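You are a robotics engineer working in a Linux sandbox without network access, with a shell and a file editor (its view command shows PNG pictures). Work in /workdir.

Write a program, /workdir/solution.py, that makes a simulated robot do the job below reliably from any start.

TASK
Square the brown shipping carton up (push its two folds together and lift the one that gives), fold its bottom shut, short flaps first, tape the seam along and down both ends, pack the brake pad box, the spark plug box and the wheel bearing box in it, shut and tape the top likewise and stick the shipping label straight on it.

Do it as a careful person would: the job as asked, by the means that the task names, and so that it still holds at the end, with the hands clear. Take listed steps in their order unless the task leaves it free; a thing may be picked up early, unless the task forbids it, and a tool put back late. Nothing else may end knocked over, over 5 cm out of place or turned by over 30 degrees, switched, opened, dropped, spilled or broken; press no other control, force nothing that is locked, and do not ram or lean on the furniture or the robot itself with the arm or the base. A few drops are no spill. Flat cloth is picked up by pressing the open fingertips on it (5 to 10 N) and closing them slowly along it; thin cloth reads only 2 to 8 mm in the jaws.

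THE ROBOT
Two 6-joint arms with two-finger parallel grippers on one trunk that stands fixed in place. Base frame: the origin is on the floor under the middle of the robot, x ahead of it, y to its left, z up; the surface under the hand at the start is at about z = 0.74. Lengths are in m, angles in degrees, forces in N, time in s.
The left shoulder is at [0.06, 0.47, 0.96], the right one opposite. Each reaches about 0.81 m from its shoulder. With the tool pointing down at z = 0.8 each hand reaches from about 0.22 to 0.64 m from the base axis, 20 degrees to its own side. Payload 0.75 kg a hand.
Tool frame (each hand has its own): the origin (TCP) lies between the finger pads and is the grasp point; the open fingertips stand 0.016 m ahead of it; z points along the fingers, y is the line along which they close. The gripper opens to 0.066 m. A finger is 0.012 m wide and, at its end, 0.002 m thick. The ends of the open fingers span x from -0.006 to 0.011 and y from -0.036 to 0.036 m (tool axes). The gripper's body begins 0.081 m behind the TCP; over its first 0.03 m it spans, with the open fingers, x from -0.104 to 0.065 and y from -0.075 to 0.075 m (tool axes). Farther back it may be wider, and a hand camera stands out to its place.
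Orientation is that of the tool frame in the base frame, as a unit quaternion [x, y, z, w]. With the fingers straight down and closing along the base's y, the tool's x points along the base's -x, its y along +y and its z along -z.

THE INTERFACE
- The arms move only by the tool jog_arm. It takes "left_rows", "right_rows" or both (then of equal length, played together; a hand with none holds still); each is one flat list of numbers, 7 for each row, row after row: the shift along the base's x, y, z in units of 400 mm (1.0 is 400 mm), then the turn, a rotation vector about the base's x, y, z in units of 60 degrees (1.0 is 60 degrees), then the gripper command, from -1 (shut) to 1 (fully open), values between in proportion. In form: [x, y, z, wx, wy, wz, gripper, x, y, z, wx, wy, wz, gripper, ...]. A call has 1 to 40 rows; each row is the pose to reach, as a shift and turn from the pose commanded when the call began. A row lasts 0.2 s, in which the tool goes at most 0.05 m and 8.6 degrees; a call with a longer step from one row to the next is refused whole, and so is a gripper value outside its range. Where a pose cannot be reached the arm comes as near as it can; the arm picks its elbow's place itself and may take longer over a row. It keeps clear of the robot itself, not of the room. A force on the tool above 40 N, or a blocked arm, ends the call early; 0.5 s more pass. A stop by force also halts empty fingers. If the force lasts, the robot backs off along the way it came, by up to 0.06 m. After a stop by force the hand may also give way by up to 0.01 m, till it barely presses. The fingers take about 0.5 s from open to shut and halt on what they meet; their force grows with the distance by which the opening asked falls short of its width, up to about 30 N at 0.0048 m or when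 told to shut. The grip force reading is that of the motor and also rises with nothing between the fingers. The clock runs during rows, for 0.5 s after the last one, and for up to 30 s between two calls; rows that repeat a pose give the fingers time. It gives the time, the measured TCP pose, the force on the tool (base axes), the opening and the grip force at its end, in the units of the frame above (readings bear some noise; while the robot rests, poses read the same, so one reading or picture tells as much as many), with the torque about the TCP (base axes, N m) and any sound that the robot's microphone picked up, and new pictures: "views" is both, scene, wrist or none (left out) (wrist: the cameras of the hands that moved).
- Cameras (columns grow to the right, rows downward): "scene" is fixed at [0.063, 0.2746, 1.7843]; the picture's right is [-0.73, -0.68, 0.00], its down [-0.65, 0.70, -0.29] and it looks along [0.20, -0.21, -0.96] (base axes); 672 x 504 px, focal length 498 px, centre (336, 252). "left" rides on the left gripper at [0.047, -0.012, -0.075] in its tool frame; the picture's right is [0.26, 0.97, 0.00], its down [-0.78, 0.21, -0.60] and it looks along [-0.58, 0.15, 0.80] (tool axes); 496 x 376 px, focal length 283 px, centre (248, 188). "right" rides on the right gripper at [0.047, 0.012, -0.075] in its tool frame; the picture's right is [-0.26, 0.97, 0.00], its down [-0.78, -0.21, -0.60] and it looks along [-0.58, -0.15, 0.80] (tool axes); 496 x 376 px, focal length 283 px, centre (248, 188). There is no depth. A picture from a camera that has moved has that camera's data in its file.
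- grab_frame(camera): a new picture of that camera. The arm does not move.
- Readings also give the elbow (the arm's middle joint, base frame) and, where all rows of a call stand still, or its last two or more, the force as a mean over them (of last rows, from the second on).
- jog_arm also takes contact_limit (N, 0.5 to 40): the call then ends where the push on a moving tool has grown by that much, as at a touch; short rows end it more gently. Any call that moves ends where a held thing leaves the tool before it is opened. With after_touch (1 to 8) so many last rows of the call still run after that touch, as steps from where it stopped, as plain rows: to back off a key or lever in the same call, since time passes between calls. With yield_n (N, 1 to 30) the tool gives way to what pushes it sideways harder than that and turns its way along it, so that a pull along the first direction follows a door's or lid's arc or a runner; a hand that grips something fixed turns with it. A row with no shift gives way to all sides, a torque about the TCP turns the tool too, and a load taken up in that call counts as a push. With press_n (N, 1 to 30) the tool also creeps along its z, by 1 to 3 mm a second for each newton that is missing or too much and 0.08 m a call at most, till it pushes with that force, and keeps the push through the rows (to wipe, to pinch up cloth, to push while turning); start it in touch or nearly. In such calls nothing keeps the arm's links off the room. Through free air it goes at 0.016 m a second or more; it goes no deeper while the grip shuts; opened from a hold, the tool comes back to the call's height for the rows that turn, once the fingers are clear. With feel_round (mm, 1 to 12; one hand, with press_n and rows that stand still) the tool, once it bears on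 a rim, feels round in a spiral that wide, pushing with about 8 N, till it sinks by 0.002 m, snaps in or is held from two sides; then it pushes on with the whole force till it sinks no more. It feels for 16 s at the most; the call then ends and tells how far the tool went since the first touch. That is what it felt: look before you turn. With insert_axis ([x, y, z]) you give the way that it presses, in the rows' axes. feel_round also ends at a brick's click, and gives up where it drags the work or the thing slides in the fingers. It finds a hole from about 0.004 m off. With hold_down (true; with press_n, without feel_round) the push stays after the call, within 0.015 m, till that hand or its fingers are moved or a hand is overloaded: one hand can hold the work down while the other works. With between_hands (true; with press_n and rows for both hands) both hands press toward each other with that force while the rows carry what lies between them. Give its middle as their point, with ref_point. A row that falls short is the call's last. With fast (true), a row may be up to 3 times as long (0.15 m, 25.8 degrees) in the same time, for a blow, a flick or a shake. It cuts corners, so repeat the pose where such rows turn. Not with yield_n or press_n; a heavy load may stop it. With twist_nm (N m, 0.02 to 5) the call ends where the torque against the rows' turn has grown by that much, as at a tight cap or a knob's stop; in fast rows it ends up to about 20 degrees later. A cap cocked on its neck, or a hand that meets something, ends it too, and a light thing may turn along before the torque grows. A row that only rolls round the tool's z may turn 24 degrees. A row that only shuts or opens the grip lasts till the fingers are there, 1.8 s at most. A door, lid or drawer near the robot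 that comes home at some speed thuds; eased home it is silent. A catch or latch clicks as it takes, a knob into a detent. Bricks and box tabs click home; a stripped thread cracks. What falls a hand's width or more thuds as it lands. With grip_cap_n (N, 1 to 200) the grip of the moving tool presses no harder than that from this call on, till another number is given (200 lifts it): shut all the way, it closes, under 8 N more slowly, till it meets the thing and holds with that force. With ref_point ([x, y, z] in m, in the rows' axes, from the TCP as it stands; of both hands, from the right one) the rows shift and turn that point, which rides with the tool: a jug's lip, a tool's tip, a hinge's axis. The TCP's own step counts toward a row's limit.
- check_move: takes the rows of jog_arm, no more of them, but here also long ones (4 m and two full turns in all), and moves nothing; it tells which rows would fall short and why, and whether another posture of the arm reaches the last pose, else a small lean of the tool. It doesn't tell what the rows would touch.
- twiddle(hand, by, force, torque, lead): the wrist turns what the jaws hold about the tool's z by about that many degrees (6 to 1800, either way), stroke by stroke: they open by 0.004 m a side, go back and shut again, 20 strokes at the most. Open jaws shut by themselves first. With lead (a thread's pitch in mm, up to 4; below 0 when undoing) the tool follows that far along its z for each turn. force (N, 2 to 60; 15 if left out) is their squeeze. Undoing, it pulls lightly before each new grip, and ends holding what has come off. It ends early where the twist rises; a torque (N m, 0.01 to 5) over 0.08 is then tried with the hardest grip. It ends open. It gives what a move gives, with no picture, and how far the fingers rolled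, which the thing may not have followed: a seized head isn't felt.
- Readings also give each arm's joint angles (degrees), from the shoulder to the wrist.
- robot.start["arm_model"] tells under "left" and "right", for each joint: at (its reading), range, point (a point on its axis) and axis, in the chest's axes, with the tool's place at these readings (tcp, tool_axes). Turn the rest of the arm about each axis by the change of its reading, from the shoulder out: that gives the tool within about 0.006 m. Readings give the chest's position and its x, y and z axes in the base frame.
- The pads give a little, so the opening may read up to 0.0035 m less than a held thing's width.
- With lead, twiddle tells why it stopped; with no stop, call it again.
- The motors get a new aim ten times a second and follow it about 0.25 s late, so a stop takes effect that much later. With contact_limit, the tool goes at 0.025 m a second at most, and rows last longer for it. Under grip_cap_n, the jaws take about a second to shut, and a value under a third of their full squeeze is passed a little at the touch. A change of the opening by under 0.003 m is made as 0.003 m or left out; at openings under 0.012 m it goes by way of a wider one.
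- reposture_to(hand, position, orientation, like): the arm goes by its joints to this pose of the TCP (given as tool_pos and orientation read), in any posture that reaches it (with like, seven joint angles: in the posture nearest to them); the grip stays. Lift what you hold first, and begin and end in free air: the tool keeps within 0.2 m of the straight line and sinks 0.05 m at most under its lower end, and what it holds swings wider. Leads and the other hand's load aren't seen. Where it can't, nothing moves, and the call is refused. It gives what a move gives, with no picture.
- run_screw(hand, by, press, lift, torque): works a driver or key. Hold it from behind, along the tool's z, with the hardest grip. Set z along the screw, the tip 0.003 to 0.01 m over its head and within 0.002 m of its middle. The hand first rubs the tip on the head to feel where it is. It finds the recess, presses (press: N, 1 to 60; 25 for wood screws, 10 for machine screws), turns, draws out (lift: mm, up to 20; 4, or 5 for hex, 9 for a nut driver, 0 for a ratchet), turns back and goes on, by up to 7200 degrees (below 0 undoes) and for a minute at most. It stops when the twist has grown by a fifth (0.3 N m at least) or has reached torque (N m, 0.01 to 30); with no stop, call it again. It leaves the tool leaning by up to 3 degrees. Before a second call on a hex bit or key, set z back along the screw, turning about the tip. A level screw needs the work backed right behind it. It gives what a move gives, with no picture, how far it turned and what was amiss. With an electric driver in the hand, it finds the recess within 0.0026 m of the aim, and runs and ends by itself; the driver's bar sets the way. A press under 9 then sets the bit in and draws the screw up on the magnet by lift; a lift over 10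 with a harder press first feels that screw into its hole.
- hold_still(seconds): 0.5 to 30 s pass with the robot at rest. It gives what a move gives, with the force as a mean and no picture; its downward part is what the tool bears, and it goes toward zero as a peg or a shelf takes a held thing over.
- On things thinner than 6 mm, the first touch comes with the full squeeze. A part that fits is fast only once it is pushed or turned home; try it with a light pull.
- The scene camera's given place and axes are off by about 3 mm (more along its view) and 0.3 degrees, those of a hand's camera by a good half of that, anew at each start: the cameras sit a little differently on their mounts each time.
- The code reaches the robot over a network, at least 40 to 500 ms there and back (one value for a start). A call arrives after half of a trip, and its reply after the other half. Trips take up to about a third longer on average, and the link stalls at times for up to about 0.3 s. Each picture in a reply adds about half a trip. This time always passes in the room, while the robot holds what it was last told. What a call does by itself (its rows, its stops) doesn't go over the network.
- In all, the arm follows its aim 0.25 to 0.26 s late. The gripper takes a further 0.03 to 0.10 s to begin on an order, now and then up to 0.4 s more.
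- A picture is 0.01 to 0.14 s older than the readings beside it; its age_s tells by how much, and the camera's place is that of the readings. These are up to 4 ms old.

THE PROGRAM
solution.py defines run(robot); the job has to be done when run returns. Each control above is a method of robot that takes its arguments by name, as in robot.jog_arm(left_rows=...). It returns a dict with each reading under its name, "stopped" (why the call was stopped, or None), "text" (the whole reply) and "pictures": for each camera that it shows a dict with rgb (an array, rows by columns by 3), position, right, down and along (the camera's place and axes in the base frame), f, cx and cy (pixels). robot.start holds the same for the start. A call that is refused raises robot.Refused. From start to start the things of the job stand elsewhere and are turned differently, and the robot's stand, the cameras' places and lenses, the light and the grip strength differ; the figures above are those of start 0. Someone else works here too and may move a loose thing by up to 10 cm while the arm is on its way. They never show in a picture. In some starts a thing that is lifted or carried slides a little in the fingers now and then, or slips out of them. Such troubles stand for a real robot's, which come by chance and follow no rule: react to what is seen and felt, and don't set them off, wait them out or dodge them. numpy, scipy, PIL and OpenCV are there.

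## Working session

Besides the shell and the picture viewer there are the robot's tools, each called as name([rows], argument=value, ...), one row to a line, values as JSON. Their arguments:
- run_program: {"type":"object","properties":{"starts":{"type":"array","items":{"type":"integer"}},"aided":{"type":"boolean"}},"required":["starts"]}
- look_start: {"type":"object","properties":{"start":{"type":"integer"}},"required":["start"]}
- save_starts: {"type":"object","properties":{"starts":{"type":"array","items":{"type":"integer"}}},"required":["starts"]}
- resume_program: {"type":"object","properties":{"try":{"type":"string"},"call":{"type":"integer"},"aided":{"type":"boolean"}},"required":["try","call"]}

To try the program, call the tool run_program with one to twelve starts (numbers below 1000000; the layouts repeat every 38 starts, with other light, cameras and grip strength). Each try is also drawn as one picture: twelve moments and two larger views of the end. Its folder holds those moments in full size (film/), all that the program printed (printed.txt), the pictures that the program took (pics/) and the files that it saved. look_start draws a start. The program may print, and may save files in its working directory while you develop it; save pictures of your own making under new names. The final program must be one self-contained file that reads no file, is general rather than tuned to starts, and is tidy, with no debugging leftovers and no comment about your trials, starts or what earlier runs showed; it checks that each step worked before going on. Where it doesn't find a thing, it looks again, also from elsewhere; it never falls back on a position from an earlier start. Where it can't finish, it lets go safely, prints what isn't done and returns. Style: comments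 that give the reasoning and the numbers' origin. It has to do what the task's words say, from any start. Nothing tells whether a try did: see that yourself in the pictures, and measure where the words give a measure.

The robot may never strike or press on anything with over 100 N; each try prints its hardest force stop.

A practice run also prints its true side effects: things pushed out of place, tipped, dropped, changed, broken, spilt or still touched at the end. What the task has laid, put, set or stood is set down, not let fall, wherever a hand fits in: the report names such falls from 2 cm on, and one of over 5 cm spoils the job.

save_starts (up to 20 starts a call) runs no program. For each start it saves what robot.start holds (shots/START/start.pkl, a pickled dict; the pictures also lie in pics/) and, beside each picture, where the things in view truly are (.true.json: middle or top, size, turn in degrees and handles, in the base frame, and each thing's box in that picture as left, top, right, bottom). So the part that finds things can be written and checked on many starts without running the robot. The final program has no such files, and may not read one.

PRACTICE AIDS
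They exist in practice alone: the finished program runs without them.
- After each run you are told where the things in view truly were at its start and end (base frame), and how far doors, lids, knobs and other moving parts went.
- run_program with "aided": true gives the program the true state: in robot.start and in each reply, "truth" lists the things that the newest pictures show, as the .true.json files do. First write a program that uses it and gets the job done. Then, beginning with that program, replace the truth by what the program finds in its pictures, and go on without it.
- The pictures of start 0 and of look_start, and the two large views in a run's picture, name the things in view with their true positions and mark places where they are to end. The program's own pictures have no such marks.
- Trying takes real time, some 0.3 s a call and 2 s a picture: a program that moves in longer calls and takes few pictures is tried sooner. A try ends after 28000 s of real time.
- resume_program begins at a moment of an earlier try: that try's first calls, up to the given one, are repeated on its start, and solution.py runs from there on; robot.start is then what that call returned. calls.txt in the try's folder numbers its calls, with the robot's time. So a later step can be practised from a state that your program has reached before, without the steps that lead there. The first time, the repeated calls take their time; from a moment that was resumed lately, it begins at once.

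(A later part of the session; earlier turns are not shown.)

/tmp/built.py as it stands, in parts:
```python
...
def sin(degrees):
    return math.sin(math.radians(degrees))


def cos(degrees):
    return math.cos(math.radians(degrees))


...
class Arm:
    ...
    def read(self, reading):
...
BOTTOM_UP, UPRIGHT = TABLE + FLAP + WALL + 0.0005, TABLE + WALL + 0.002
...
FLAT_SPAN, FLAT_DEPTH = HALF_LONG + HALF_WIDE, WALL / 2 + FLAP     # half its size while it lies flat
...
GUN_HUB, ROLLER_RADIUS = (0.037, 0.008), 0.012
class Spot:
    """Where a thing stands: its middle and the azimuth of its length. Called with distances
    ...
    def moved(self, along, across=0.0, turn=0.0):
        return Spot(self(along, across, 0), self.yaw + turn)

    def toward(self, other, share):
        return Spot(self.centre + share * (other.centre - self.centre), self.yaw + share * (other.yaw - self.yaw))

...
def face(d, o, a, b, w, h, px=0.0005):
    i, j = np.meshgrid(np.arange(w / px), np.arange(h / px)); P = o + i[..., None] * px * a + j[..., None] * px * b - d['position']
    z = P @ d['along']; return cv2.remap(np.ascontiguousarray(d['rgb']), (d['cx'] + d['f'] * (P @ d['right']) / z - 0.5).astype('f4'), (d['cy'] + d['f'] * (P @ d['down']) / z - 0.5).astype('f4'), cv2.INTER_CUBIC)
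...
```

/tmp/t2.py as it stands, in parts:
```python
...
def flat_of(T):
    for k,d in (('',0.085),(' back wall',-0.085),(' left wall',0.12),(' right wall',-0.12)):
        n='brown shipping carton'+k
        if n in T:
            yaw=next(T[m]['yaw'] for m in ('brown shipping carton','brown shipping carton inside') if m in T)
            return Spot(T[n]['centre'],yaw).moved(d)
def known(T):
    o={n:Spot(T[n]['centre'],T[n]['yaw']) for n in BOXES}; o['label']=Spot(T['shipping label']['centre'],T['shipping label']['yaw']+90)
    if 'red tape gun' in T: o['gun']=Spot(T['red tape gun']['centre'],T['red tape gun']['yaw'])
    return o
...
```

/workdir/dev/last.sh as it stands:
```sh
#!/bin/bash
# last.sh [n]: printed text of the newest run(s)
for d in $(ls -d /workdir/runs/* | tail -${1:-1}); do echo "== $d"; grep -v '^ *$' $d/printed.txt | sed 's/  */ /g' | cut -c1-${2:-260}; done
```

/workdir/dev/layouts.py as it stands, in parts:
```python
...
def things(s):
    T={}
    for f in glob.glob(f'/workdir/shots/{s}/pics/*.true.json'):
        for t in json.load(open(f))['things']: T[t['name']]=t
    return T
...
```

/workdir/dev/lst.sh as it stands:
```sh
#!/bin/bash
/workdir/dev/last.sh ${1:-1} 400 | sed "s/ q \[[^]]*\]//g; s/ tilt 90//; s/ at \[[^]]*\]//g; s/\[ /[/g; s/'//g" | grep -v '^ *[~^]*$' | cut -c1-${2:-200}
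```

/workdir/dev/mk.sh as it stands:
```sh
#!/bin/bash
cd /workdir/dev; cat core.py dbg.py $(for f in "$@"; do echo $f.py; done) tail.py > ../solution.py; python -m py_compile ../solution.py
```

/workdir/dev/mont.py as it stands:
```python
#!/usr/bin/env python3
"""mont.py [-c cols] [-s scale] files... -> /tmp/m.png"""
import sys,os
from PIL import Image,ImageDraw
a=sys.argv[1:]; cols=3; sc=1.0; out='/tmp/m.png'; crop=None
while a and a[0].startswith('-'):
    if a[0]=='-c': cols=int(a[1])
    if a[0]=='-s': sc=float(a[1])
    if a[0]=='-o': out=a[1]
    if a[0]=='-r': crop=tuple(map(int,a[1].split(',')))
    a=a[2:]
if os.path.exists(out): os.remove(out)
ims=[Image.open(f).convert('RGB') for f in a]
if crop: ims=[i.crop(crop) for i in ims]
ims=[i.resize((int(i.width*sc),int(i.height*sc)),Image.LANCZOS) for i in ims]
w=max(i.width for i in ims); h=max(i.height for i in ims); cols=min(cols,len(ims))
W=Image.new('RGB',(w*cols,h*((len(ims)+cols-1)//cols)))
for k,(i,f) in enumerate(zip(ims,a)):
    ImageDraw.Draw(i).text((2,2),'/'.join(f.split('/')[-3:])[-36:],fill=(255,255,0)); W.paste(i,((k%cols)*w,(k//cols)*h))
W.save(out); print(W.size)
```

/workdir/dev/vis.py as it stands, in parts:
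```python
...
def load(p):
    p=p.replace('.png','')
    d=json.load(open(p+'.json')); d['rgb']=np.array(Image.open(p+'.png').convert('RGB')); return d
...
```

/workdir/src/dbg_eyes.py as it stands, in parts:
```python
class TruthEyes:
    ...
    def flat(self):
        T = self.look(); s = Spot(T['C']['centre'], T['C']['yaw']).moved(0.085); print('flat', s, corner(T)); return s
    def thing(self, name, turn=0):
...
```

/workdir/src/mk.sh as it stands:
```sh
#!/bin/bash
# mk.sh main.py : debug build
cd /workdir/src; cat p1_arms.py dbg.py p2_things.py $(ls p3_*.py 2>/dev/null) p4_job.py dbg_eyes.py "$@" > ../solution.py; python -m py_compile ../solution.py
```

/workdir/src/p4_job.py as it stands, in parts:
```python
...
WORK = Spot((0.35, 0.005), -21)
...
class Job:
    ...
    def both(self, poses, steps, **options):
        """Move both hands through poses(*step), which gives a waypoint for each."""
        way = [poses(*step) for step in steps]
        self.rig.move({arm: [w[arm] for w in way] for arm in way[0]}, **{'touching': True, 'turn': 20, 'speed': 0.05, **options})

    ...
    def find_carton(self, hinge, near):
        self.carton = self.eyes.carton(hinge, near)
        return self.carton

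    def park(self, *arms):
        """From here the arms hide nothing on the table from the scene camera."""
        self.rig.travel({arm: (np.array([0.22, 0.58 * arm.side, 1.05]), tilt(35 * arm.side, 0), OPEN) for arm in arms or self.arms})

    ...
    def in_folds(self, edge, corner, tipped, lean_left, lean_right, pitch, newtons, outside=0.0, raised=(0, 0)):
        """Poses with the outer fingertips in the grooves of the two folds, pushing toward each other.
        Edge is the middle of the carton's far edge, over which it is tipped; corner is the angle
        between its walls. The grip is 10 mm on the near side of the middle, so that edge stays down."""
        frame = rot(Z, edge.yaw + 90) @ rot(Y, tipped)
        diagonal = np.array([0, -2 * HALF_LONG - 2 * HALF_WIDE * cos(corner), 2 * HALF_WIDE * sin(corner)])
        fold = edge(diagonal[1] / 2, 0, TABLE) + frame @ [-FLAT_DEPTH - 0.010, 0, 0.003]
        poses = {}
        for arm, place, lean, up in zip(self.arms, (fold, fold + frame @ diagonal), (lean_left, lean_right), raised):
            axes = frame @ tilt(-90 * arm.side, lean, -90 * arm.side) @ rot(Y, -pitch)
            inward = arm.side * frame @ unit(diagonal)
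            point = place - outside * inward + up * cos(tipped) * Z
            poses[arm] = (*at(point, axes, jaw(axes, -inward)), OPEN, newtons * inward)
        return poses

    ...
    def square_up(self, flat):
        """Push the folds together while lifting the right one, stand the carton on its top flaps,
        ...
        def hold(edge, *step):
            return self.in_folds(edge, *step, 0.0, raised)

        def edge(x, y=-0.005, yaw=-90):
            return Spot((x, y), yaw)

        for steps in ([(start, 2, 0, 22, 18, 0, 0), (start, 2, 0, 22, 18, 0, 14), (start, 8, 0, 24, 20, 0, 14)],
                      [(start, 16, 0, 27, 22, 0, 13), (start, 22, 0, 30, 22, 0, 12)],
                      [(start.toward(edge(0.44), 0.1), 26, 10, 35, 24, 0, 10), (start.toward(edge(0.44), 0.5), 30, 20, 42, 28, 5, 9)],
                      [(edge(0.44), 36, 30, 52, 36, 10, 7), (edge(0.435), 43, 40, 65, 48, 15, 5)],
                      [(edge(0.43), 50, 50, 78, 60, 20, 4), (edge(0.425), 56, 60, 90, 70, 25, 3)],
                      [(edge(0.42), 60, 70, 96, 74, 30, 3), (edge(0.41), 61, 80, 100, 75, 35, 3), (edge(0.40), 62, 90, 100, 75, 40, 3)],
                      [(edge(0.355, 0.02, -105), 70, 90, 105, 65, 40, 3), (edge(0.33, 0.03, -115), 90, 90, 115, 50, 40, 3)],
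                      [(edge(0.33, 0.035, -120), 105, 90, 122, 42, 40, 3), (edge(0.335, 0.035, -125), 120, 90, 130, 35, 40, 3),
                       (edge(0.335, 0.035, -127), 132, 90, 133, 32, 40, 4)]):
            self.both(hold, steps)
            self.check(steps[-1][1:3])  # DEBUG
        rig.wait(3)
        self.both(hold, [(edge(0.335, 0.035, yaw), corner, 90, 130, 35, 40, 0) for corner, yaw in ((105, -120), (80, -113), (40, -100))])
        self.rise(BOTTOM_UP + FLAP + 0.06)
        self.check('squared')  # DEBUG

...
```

```bash
cd /workdir
sed -n 8,26p runs/069_start19/calls.txt | tr '\n' ';'
python - <<'E'
s=open('/workdir/src/p4_job.py').read()
s=s.replace("The grip is 10 mm on the near side of the middle, so that edge stays down.","The grip is some 25 mm on the near side of the middle, so that edge stays down.")
s=s.replace("frame @ [-FLAT_DEPTH - 0.010, 0, 0.003]","frame @ [-FLAT_DEPTH - 0.024 - 0.004 * sin(tipped), 0, 0.003]")
a=s.index("                      [(start.toward(edge(0.44), 0.1)"); b=s.index("            self.both(hold, steps)")
s=s[:a]+'''                      [(start.toward(edge(0.44), 0.1), 25, 10, 38, 24, 0, 9), (start.toward(edge(0.44), 0.6), 29, 20, 48, 30, 5, 6)],
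                      [(edge(0.44), 35, 30, 58, 38, 10, 5), (edge(0.43), 42, 40, 68, 48, 15, 4)],
                      [(edge(0.42), 49, 50, 79, 58, 20, 3), (edge(0.415), 55, 60, 89, 66, 25, 3)],
                      [(edge(0.41), 59, 70, 96, 71, 30, 3), (edge(0.405), 61, 80, 100, 73, 35, 3), (edge(0.40), 62, 90, 100, 73, 40, 3)],
                      [(edge(0.355, 0.02, -105), 70, 90, 105, 65, 40, 3), (edge(0.33, 0.03, -115), 90, 90, 115, 50, 40, 3)],
                      [(edge(0.33, 0.035, -120), 105, 90, 122, 42, 40, 3), (edge(0.335, 0.035, -125), 120, 90, 130, 35, 40, 3),
                       (edge(0.335, 0.035, -127), 130, 90, 133, 32, 40, 4)]):
'''+s[b:]
s=s.replace("            return self.in_folds(edge, *step, 0.0, raised)","            return self.in_folds(edge, *step, 0.002, raised)")
open('/workdir/src/p4_job.py','w').write(s)
E
cat > /tmp/main.py <<'E'
@guarded
def run(robot):
    j=Job(robot); rig=j.rig
    flat=j.eyes.flat()
    j.square_up(flat); j.park(); j.find_carton(BOTTOM_UP,Spot((0.38,0),-90))
E
src/mk.sh /tmp/main.py; python /tmp/t2.py | tail -1
```

```text
8 19.6 s jog_arm;9 21.4 s jog_arm;10 24.2 s jog_arm;11 25.8 s jog_arm;12 33.5 s jog_arm;13 33.7 s grab_frame;14 40.0 s jog_arm;15 42.2 s jog_arm;16 44.4 s jog_arm;17 46.1 s jog_arm;18 47.2 s jog_arm;19 48.4 s jog_arm;20 49.6 s jog_arm;21 51.9 s jog_arm;22 52.1 s grab_frame;23 53.9 s jog_arm;24 54.2 s grab_frame;25 57.2 s jog_arm;26 57.5 s grab_frame;             n 146 | L room   35 (j2 @139) reach 0.405 plat 0.113@72 jump 18 | R room   13 (j4 @145) reach 0.588 plat 0.188@49 jump 7 | hands 0.159@122
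```

```bash
cd /workdir; ls runs | tail -3; tail -8 solution.py
```

```text
068_start14
069_start0
069_start19
        for k in range(11): im[40 + 20 * k, :10 + 10 * (k % 5 == 0)] = (255, 0, 0)
    cv2.imwrite(name + '.png', np.hstack([face(d, c(0.14, 0.1, top), -c.v, -c.u, 0.2, 0.28), np.vstack(ims)])[..., ::-1])
    rig.travel({j.right: j.aside(j.right, top + 0.14)})
@guarded
def run(robot):
    j=Job(robot); rig=j.rig
    flat=j.eyes.flat()
    j.square_up(flat); j.park(); j.find_carton(BOTTOM_UP,Spot((0.38,0),-90))
```

resume_program(try="069_start19", call=12, aided=true)

```text
start 19: the program ran to its end; ended at 96 s after 32 calls; force stops 0; side effects: none; picture: runs/070_start19/film.png
truly, at the start (base frame, m): brown shipping carton middle [0.472, 0.061, 0.742], turned -95.0 degrees; brake pad box middle [0.472, 0.379, 0.755], turned 12.0 degrees; brown shipping carton inside top [0.427, 0.065, 0.828], turned -95.0 degrees; spark plug box middle [0.432, 0.237, 0.752], turned 8.0 degrees; wheel bearing box middle [0.352, -0.304, 0.752], turned -72.0 degrees; shipping label middle [0.637, 0.376, 0.815], turned -71.0 degrees; brown shipping carton back bottom flap middle [0.365, -0.101, 0.752], turned to 0.0 degrees (shut 90.0, open 0.0); brown shipping carton back wall middle [0.458, -0.108, 0.752], turned to 178.0 degrees (shut 90.0, open 0.0); brown shipping carton front bottom flap middle [0.378, 0.069, 0.742], turned to 0.0 degrees (shut 90.0, open 0.0); brown shipping carton left bottom flap middle [0.385, 0.103, 0.749], turned to 0.0 degrees (shut 90.0, open 0.0); brown shipping carton left wall middle [0.475, 0.096, 0.749], turned to 2.0 degrees (shut 90.0, open 0.0); brown shipping carton back top flap middle [0.552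, -0.116, 0.752], turned to 0.0 degrees (shut 90.0, open 0.0); brown shipping carton front top flap middle [0.565, 0.053, 0.742], turned to 0.0 degrees (shut 90.0, open 0.0); brown shipping carton left top flap middle [0.564, 0.089, 0.749], turned to 0.0 degrees (shut 90.0, open 0.0); red tape gun middle [0.577, -0.31, 0.769], turned 22.0 degrees
truly, at the end (base frame, m): brown shipping carton middle [0.389, -0.112, 0.742], turned -64.0 degrees; brake pad box middle [0.472, 0.379, 0.755], turned 12.0 degrees; spark plug box middle [0.432, 0.237, 0.752], turned 8.0 degrees; wheel bearing box middle [0.352, -0.304, 0.752], turned -72.0 degrees; shipping label middle [0.637, 0.376, 0.815], turned -71.0 degrees; brown shipping carton right bottom flap middle [0.364, -0.265, 0.828], turned to -0.0 degrees (shut 90.0, open 0.0); brown shipping carton back bottom flap middle [0.308, -0.16, 0.915], turned to 0.0 degrees (shut 90.0, open 0.0)
truly, parts that move: brown shipping carton back bottom flap turns from 90 (shut) to 0 (open) degrees: 0 at the start, 0 to 0 on the way, 0 at the end; brown shipping carton back wall turns from 90 (shut) to 0 (open) degrees: 178 at the start, 45 to 178 on the way, 92.2 at the end; brown shipping carton front bottom flap turns from 90 (shut) to 0 (open) degrees: 0 at the start, 0 to 0.4 on the way, 0.4 at the end; brown shipping carton left bottom flap turns from 90 (shut) to 0 (open) degrees: 0 at the start, 0 to 0 on the way, -0 at the end; brown shipping carton left wall turns from 90 (shut) to 0 (open) degrees: 2 at the start, 2 to 135 on the way, 87.8 at the end; brown shipping carton back top flap turns from 90 (shut) to 0 (open) degrees: 0 at the start, -0.1 to 11.9 on the way, 1.6 at the end; brown shipping carton front top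 flap turns from 90 (shut) to 0 (open) degrees: 0 at the start, 0 to 3.8 on the way, 0.8 at the end; brown shipping carton left top flap turns from 90 (shut) to 0 (open) degrees: 0 at the start, -6.6 to 0.8 on the way, 0.8 at the end
```

```bash
cd /workdir; dev/lst.sh 1 200; python dev/mont.py -c 4 -s 1.3 -r 190,110,490,400 $(ls runs/070_start19/pics/*_scene.png | tail -10 | head -8)
```

```text
== /workdir/runs/070_start19
flat (0.4661,-0.0535,-96.0) None
table [0.0022 0.0004]
-- (8, 0) l lag [2 2 0] F [7 13 0] r lag [6 -3 5] F [4 -11 -3]
 t 52.9 ang 6.8 [0.474, 0.029, 0.742] yaw -97.0 tilt 0 {} 
-- (22, 0) l lag [0 2 -1] F [8 10 0] r lag [5 -3 3] F [-1 -12 -2]
 t 55.0 ang 20.9 [0.474, 0.024, 0.742] yaw -97.0 tilt 0 {} 
-- (29, 20) l lag [3 5 3] F [4 0 -4] r lag [6 -7 2] F [7 0 -3]
 t 58.7 ang 33.1 [0.376, 0.049, 0.78] yaw -92.0 tilt 16 {} 
-- (42, 40) l lag [1 0 4] F [4 1 -5] r lag [5 -3 2] F [-5 -4 1]
 t 62.2 ang 39.5 [0.323, 0.062, 0.823] yaw -88.0 tilt 36 {} 
-- (55, 60) l lag [2 0 2] F [-2 4 -5] r lag [5 -4 1] F [-6 -4 1]
 t 65.3 ang 55.7 [0.349, 0.047, 0.849] yaw -87.0 tilt 50 {} 
-- (62, 90) l lag [-1 -3 0] F [-5 6 2] r lag [4 -4 -2] F [-8 -5 1]
 t 69.0 ang 69.9 [0.39, 0.04, 0.864] yaw -103.0 tilt 53 {} 
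-- (90, 90) l lag [2 0 4] F [4 2 -1] r lag [4 -3 -3] F [-6 -6 3]
 t 72.7 ang 96.6 [0.383, 0.032, 0.833] yaw -101.0 tilt 35 {front top: 4} 
-- (130, 90) l lag [-4 -6 -10] F [-3 15 10] r lag [-15 2 -13] F [5 -6 8]
 t 75.6 ang 135.0 [0.391, 0.003, 0.829] yaw -98.0 tilt 46 {back top: 12, left top: -6} 
-- squared l lag [0 0 0] F [0 -1 -3] r lag [0 0 0] F [-11 -5 -3]
 t 85.8 ang 87.8 [0.389, -0.112, 0.742] yaw -64.0 tilt 0 {} 
 t 95.9 ang None [0.389, -0.112, 0.742] yaw -64.0 tilt 0 {} 
carton (0.3490,-0.1320,-64.0)
(1560, 754)
```

View /tmp/m.png

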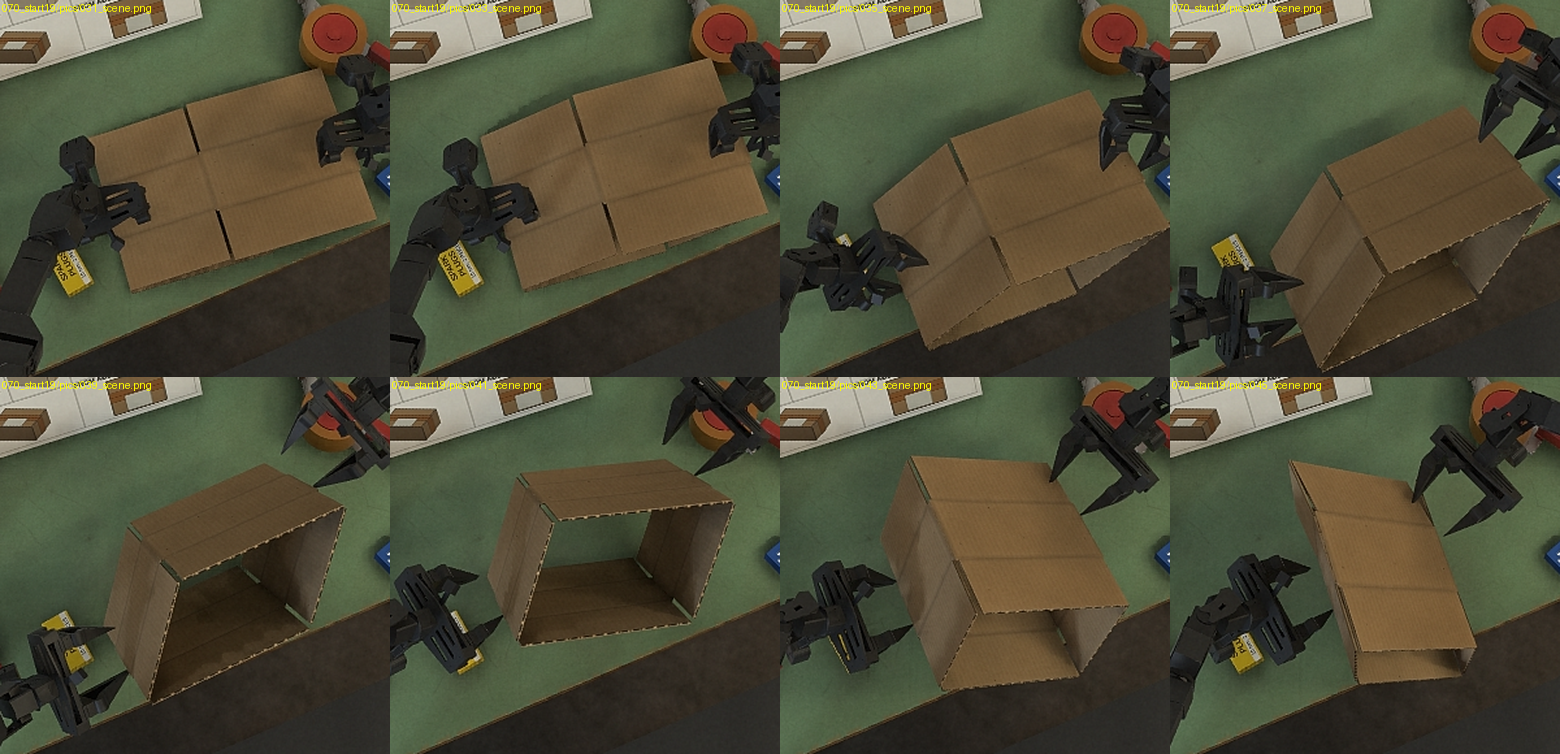

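```bash
cd /workdir; python - <<'E'
s=open('/workdir/src/p4_job.py').read()
s=s.replace("point = place - outside * inward + up * cos(tipped) * Z","point = place - outside * inward + (up * cos(tipped) + np.interp(tipped, [30, 50, 75, 90], [0, 0.012, 0.012, 0])) * Z")
a=s.index("                      [(start.toward(edge(0.44), 0.1)"); b=s.index("                      [(edge(0.355, 0.02, -105)")
s=s[:a]+'''                      [(start.toward(edge(0.38), 0.1), 25, 10, 38, 24, 0, 9), (start.toward(edge(0.38), 0.45), 29, 20, 48, 30, 5, 6)],
                      [(edge(0.385), 34, 30, 57, 38, 10, 5), (edge(0.365), 39, 40, 66, 46, 15, 4)],
                      [(edge(0.37), 44, 50, 75, 54, 20, 4), (edge(0.38), 49, 60, 84, 61, 25, 3.5)],
                      [(edge(0.395), 54, 70, 92, 67, 30, 3)],
                      [(edge(0.405), 58, 80, 98, 71, 35, 3), (edge(0.40), 62, 90, 100, 73, 40, 3)],
'''+s[b:]
open('/workdir/src/p4_job.py','w').write(s)
E
src/mk.sh /tmp/main.py; python /tmp/t2.py | tail -1
```

```text
             n 154 | L room   33 (j2 @80) reach 0.405 plat 0.061@76 jump 18 | R room   13 (j4 @153) reach 0.588 plat 0.146@76 jump 7 | hands 0.159@130
```

resume_program(try="069_start19", call=12, aided=true)

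```text
start 19: the program ran to its end; ended at 34 s after 1 calls; force stops 0; side effects: none; picture: runs/071_start19/film.png
truly, at the start (base frame, m): brown shipping carton middle [0.472, 0.061, 0.742], turned -95.0 degrees; brake pad box middle [0.472, 0.379, 0.755], turned 12.0 degrees; brown shipping carton inside top [0.427, 0.065, 0.828], turned -95.0 degrees; spark plug box middle [0.432, 0.237, 0.752], turned 8.0 degrees; wheel bearing box middle [0.352, -0.304, 0.752], turned -72.0 degrees; shipping label middle [0.637, 0.376, 0.815], turned -71.0 degrees; brown shipping carton back bottom flap middle [0.365, -0.101, 0.752], turned to 0.0 degrees (shut 90.0, open 0.0); brown shipping carton back wall middle [0.458, -0.108, 0.752], turned to 178.0 degrees (shut 90.0, open 0.0); brown shipping carton front bottom flap middle [0.378, 0.069, 0.742], turned to 0.0 degrees (shut 90.0, open 0.0); brown shipping carton left bottom flap middle [0.385, 0.103, 0.749], turned to 0.0 degrees (shut 90.0, open 0.0); brown shipping carton left wall middle [0.475, 0.096, 0.749], turned to 2.0 degrees (shut 90.0, open 0.0); brown shipping carton back top flap middle [0.552, -0.116, 0.752], turned to 0.0 degrees (shut 90.0, open 0.0); brown shipping carton front top flap middle [0.565, 0.053, 0.742], turned to 0.0 degrees (shut 90.0, open 0.0); brown shipping carton left top flap middle [0.564, 0.089, 0.749], turned to 0.0 degrees (shut 90.0, open 0.0); red tape gun middle [0.577, -0.31, 0.769], turned 22.0 degrees
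truly, at the end (base frame, m): brake pad box middle [0.472, 0.379, 0.755], turned 12.0 degrees; brown shipping carton inside top [0.431, 0.036, 0.828], turned -96.0 degrees; spark plug box middle [0.432, 0.237, 0.752], turned 8.0 degrees; wheel bearing box middle [0.352, -0.304, 0.752], turned -72.0 degrees; shipping label middle [0.637, 0.376, 0.815], turned -71.0 degrees
truly, parts that move: brown shipping carton back bottom flap turns from 90 (shut) to 0 (open) degrees: 0 at the start, 0 to 0 on the way, 0 at the end; brown shipping carton back wall turns from 90 (shut) to 0 (open) degrees: 178 at the start, 178 to 178 on the way, 178 at the end; brown shipping carton front bottom flap turns from 90 (shut) to 0 (open) degrees: 0 at the start, 0 to 0 on the way, 0 at the end; brown shipping carton left bottom flap turns from 90 (shut) to 0 (open) degrees: 0 at the start, 0 to 0 on the way, 0 at the end; brown shipping carton left wall turns from 90 (shut) to 0 (open) degrees: 2 at the start, 2 to 2 on the way, 2 at the end; brown shipping carton back top flap turns from 90 (shut) to 0 (open) degrees: 0 at the start, 0 to 0 on the way, 0 at the end; brown shipping carton front top flap turns from 90 (shut) to 0 (open) degrees: 0 at the start, 0 to 0 on the way, 0 at the end; brown shipping carton left top flap turns from 90 (shut) to 0 (open) degrees: 0 at the start, 0 to 0 on the way, 0 at the end
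```

```bash
cd /workdir; dev/lst.sh 1 200
```

```text
== /workdir/runs/071_start19
Traceback (most recent call last):
 File "solution.py", line 377, in run
 try: f(robot)
 File "solution.py", line 926, in run
 flat=j.eyes.flat()
 File "solution.py", line 889, in flat
 T = self.look(); s = Spot(T[C][centre], T[C][yaw]).moved(0.085); print(flat, s, corner(T)); return s
KeyError: C
```

```bash
cd /workdir; python - <<'E'
s=open('/workdir/src/dbg_eyes.py').read()
s=s.replace("s = Spot(T['C']['centre'], T['C']['yaw']).moved(0.085);","s = Spot(T['C']['centre'], T['C']['yaw']).moved(0.085) if 'C' in T else Spot(T['inside']['top'], T['inside']['yaw']).moved(0.085, 0.045);")
open('/workdir/src/dbg_eyes.py','w').write(s)
E
src/mk.sh /tmp/main.py
```

```text
(no output)
```

resume_program(try="069_start19", call=12, aided=true)

```text
start 19: the program ran to its end; ended at 101 s after 36 calls; force stops 0; side effects: none; picture: runs/072_start19/film.png
truly, at the start (base frame, m): brown shipping carton middle [0.472, 0.061, 0.742], turned -95.0 degrees; brake pad box middle [0.472, 0.379, 0.755], turned 12.0 degrees; brown shipping carton inside top [0.427, 0.065, 0.828], turned -95.0 degrees; spark plug box middle [0.432, 0.237, 0.752], turned 8.0 degrees; wheel bearing box middle [0.352, -0.304, 0.752], turned -72.0 degrees; shipping label middle [0.637, 0.376, 0.815], turned -71.0 degrees; brown shipping carton back bottom flap middle [0.365, -0.101, 0.752], turned to 0.0 degrees (shut 90.0, open 0.0); brown shipping carton back wall middle [0.458, -0.108, 0.752], turned to 178.0 degrees (shut 90.0, open 0.0); brown shipping carton front bottom flap middle [0.378, 0.069, 0.742], turned to 0.0 degrees (shut 90.0, open 0.0); brown shipping carton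 left bottom flap middle [0.385, 0.103, 0.749], turned to 0.0 degrees (shut 90.0, open 0.0); brown shipping carton left wall middle [0.475, 0.096, 0.749], turned to 2.0 degrees (shut 90.0, open 0.0); brown shipping carton back top flap middle [0.552, -0.116, 0.752], turned to 0.0 degrees (shut 90.0, open 0.0); brown shipping carton front top flap middle [0.565, 0.053, 0.742], turned to 0.0 degrees (shut 90.0, open 0.0); brown shipping carton left top flap middle [0.564, 0.089, 0.749], turned to 0.0 degrees (shut 90.0, open 0.0); red tape gun middle [0.577, -0.31, 0.769], turned 22.0 degrees
truly, at the end (base frame, m): brown shipping carton middle [0.331, 0.032, 0.876], turned -119.0 degrees; brake pad box middle [0.472, 0.379, 0.755], turned 12.0 degrees; brown shipping carton inside top [0.406, -0.01, 0.921], turned -119.0 degrees; spark plug box middle [0.432, 0.237, 0.752], turned 8.0 degrees; wheel bearing box middle [0.352, -0.304, 0.752], turned -72.0 degrees; shipping label middle [0.637, 0.376, 0.815], turned -71.0 degrees
truly, parts that move: brown shipping carton back bottom flap turns from 90 (shut) to 0 (open) degrees: 0 at the start, 0 to 0 on the way, 0 at the end; brown shipping carton back wall turns from 90 (shut) to 0 (open) degrees: 178 at the start, 45.6 to 178 on the way, 83.1 at the end; brown shipping carton front bottom flap turns from 90 (shut) to 0 (open) degrees: 0 at the start, 0 to 0 on the way, 0 at the end; brown shipping carton left bottom flap turns from 90 (shut) to 0 (open) degrees: 0 at the start, 0 to 0 on the way, 0 at the end; brown shipping carton left wall turns from 90 (shut) to 0 (open) degrees: 2 at the start, 2 to 134.4 on the way, 96.9 at the end; brown shipping carton back top flap turns from 90 (shut) to 0 (open)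 degrees: 0 at the start, -0.1 to 0.7 on the way, 0.7 at the end; brown shipping carton front top flap turns from 90 (shut) to 0 (open) degrees: 0 at the start, 0 to 1.6 on the way, 0.9 at the end; brown shipping carton left top flap turns from 90 (shut) to 0 (open) degrees: 0 at the start, -1.2 to 0 on the way, -1.2 at the end
```

```bash
cd /workdir; dev/lst.sh 1 200
```

```text
== /workdir/runs/072_start19
flat (0.4669,-0.0532,-96.0) None
table [0.0023 0.0007]
-- (8, 0) l lag [0 1 0] F [9 11 0] r lag [5 -4 4] F [4 -12 -3]
 t 55.0 ang 6.8 None yaw None tilt None {} 
-- (22, 0) l lag [-1 2 0] F [7 9 -1] r lag [5 -3 5] F [-2 -12 -2]
 t 57.1 ang 20.7 None yaw None tilt None {} 
-- (29, 20) l lag [2 7 3] F [4 0 -5] r lag [5 -6 4] F [5 0 -3]
 t 60.8 ang 35.3 [0.374, 0.04, 0.779] yaw -93.0 tilt 15 {} 
-- (39, 40) l lag [-1 0 3] F [3 0 -5] r lag [4 -2 3] F [-4 -5 0]
 t 65.0 ang 34.6 [0.261, 0.065, 0.829] yaw -89.0 tilt 38 {} 
-- (49, 60) l lag [1 0 3] F [-1 5 -4] r lag [4 -2 2] F [-5 -5 0]
 t 68.5 ang 47.2 [0.316, 0.053, 0.854] yaw -88.0 tilt 57 {} 
-- (54, 70) l lag [0 0 2] F [-6 5 0] r lag [3 -3 0] F [-7 -4 0]
 t 71.0 ang 54.6 [0.347, 0.046, 0.869] yaw -89.0 tilt 71 {} 
-- (62, 90) l lag [-1 1 0] F [-6 3 1] r lag [1 -5 -16] F [-6 -8 10]
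 t 74.1 ang 68.8 [0.371, 0.035, 0.89] yaw -103.0 tilt 95 {} 
-- (90, 90) l lag [1 3 1] F [2 2 -2] r lag [5 -5 1] F [-7 -4 0]
 t 77.7 ang 96.0 [0.324, 0.025, 0.876] yaw -117.0 tilt 89 {} 
-- (130, 90) l lag [2 4 0] F [4 -1 -3] r lag [8 -10 -1] F [-2 -1 1]
 t 80.6 ang 134.3 [0.334, 0.027, 0.876] yaw -152.0 {} 
-- squared l lag [0 0 0] F [1 0 -3] r lag [0 0 0] F [-11 -5 -4]
 t 90.8 ang 96.9 [0.331, 0.032, 0.876] yaw -119.0 {} 
 t 101.0 ang None [0.331, 0.032, 0.876] yaw -119.0 {} 
carton (0.4060,-0.0100,-119.0)
```

```bash
cd /workdir
sed -i '/^        rig.wait(3)$/d' src/p4_job.py
cat > /tmp/c1.py <<'E'
import sys; sys.path.insert(0,'/workdir/dev'); sys.path.insert(0,'/tmp')
from mock import *
from t2 import flat_of,known
import cv2
def pic(s,cam='scene'):
    d=pickle.load(open(f'/workdir/shots/{s}/start.pkl','rb'))['pictures'][cam]; return {k:np.array(v) if k!='f' else v for k,v in d.items()}
if __name__=='__main__':
  im=np.full((900,900,3),255,np.uint8); R={}
  for s in range(38):
    d=pic(s); T=things(s); K=known(T)
    def reg(spot,l,w,z,q=None):
        p=face(d,spot(-l/2,-w/2,z),spot.u,spot.v,l,w,0.002).reshape(-1,3).astype(float)+4; f=np.c_[np.log(p[:,0]/p[:,1]),np.log(p[:,2]/p[:,1]),np.log(p[:,1])]
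        f=f[(np.hypot(f[:,0]-t[0]-.3,f[:,1]-t[1]-.22)>0.2)|(f[:,2]>t[2]-0.2)] if q else f
        return np.median(f,0) if len(f)>0.5*len(p) else None
    p=face(d,np.array([0.3,-0.6,0.74]),X,Y,0.5,1.2,0.005).reshape(-1,3).astype(float)+4; f=np.c_[np.log(p[:,0]/p[:,1]),np.log(p[:,2]/p[:,1]),np.log(p[:,1])]; f=f[f[:,2]>3.5]
    k=f[:,0]+f[:,1]*0.3; t=np.median(f[k<np.percentile(k,35)],0)
    o={'card':reg(flat_of(T),0.38,0.24,0.75,1),'red':reg(K['brake pad box'],0.07,0.045,0.77,1),'yel':reg(K['spark plug box'],0.075,0.035,0.764,1),'blue':reg(K['wheel bearing box'],0.045,0.045,0.764,1),'label':reg(K['label'],0.1,0.07,0.815,1),
       'feeder':reg(K['label'].moved(0.072),0.016,0.1,0.815),'platform':reg(Spot((0.1,0),0),0.05,0.3,0.83)}
    if 'gun' in K: o['hub']=reg(K['gun'].moved(*GUN_HUB),0.04,0.04,0.795,1); o['roll']=reg(K['gun'].moved(GUN_HUB[0]+0.046,GUN_HUB[1]),0.008,0.02,0.795,1)
    R.setdefault('table',[]).append(t)
    for n,v in o.items():
        if v is not None: R.setdefault(n,[]).append(v-t)
  for n,v in R.items(): v=np.array(v); print(n,len(v),'med',np.median(v,0).round(2),'10%',np.percentile(v,10,0).round(2),'90%',np.percentile(v,90,0).round(2), 'min',v.min(0).round(2),'max',v.max(0).round(2))
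E
python /tmp/c1.py
```

```text
table 38 med [-0.16 -0.32  4.72] 10% [-0.2  -0.37  4.64] 90% [-0.11 -0.28  4.87] min [-0.23 -0.42  4.51] max [-0.08 -0.24  5.  ]
card 38 med [ 0.43 -0.08 -0.14] 10% [ 0.43 -0.1  -0.21] 90% [ 0.44 -0.07 -0.07] min [ 0.42 -0.14 -0.23] max [ 0.46 -0.07 -0.05]
red 33 med [ 0.66  0.19 -0.27] 10% [ 0.55  0.17 -0.58] 90% [ 0.88  0.21 -0.07] min [ 0.52  0.15 -0.73] max [1.06 0.23 0.06]
yel 34 med [ 0.35 -0.73  0.33] 10% [ 0.34 -0.97  0.25] 90% [ 0.37 -0.5   0.4 ] min [ 0.3  -1.09 -0.03] max [ 0.37 -0.44  0.42]
blue 33 med [ 0.03  0.55 -0.2 ] 10% [-0.09  0.49 -0.36] 90% [0.07 0.67 0.02] min [-0.17  0.49 -0.45] max [0.11 0.74 0.09]
label 32 med [0.21 0.24 0.52] 10% [0.2  0.23 0.4 ] 90% [0.22 0.26 0.58] min [0.2  0.21 0.36] max [0.22 0.27 0.6 ]
feeder 38 med [ 0.16  0.31 -0.7 ] 10% [ 0.15  0.27 -0.87] 90% [ 0.19  0.33 -0.62] min [ 0.13  0.22 -1.01] max [ 0.24  0.34 -0.6 ]
platform 38 med [ 0.22  0.26 -0.77] 10% [ 0.21  0.23 -0.87] 90% [ 0.23  0.27 -0.66] min [ 0.21  0.19 -0.92] max [ 0.24  0.28 -0.6 ]
hub 21 med [ 1.19  0.13 -0.87] 10% [ 1.15  0.12 -0.92] 90% [ 1.21  0.15 -0.74] min [ 1.12  0.11 -0.96] max [ 1.23  0.16 -0.74]
roll 22 med [ 0.62 -0.34 -0.28] 10% [ 0.59 -0.42 -0.44] 90% [ 0.66 -0.29 -0.2 ] min [ 0.53 -0.47 -0.66] max [ 0.9  -0.14 -0.15]
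```

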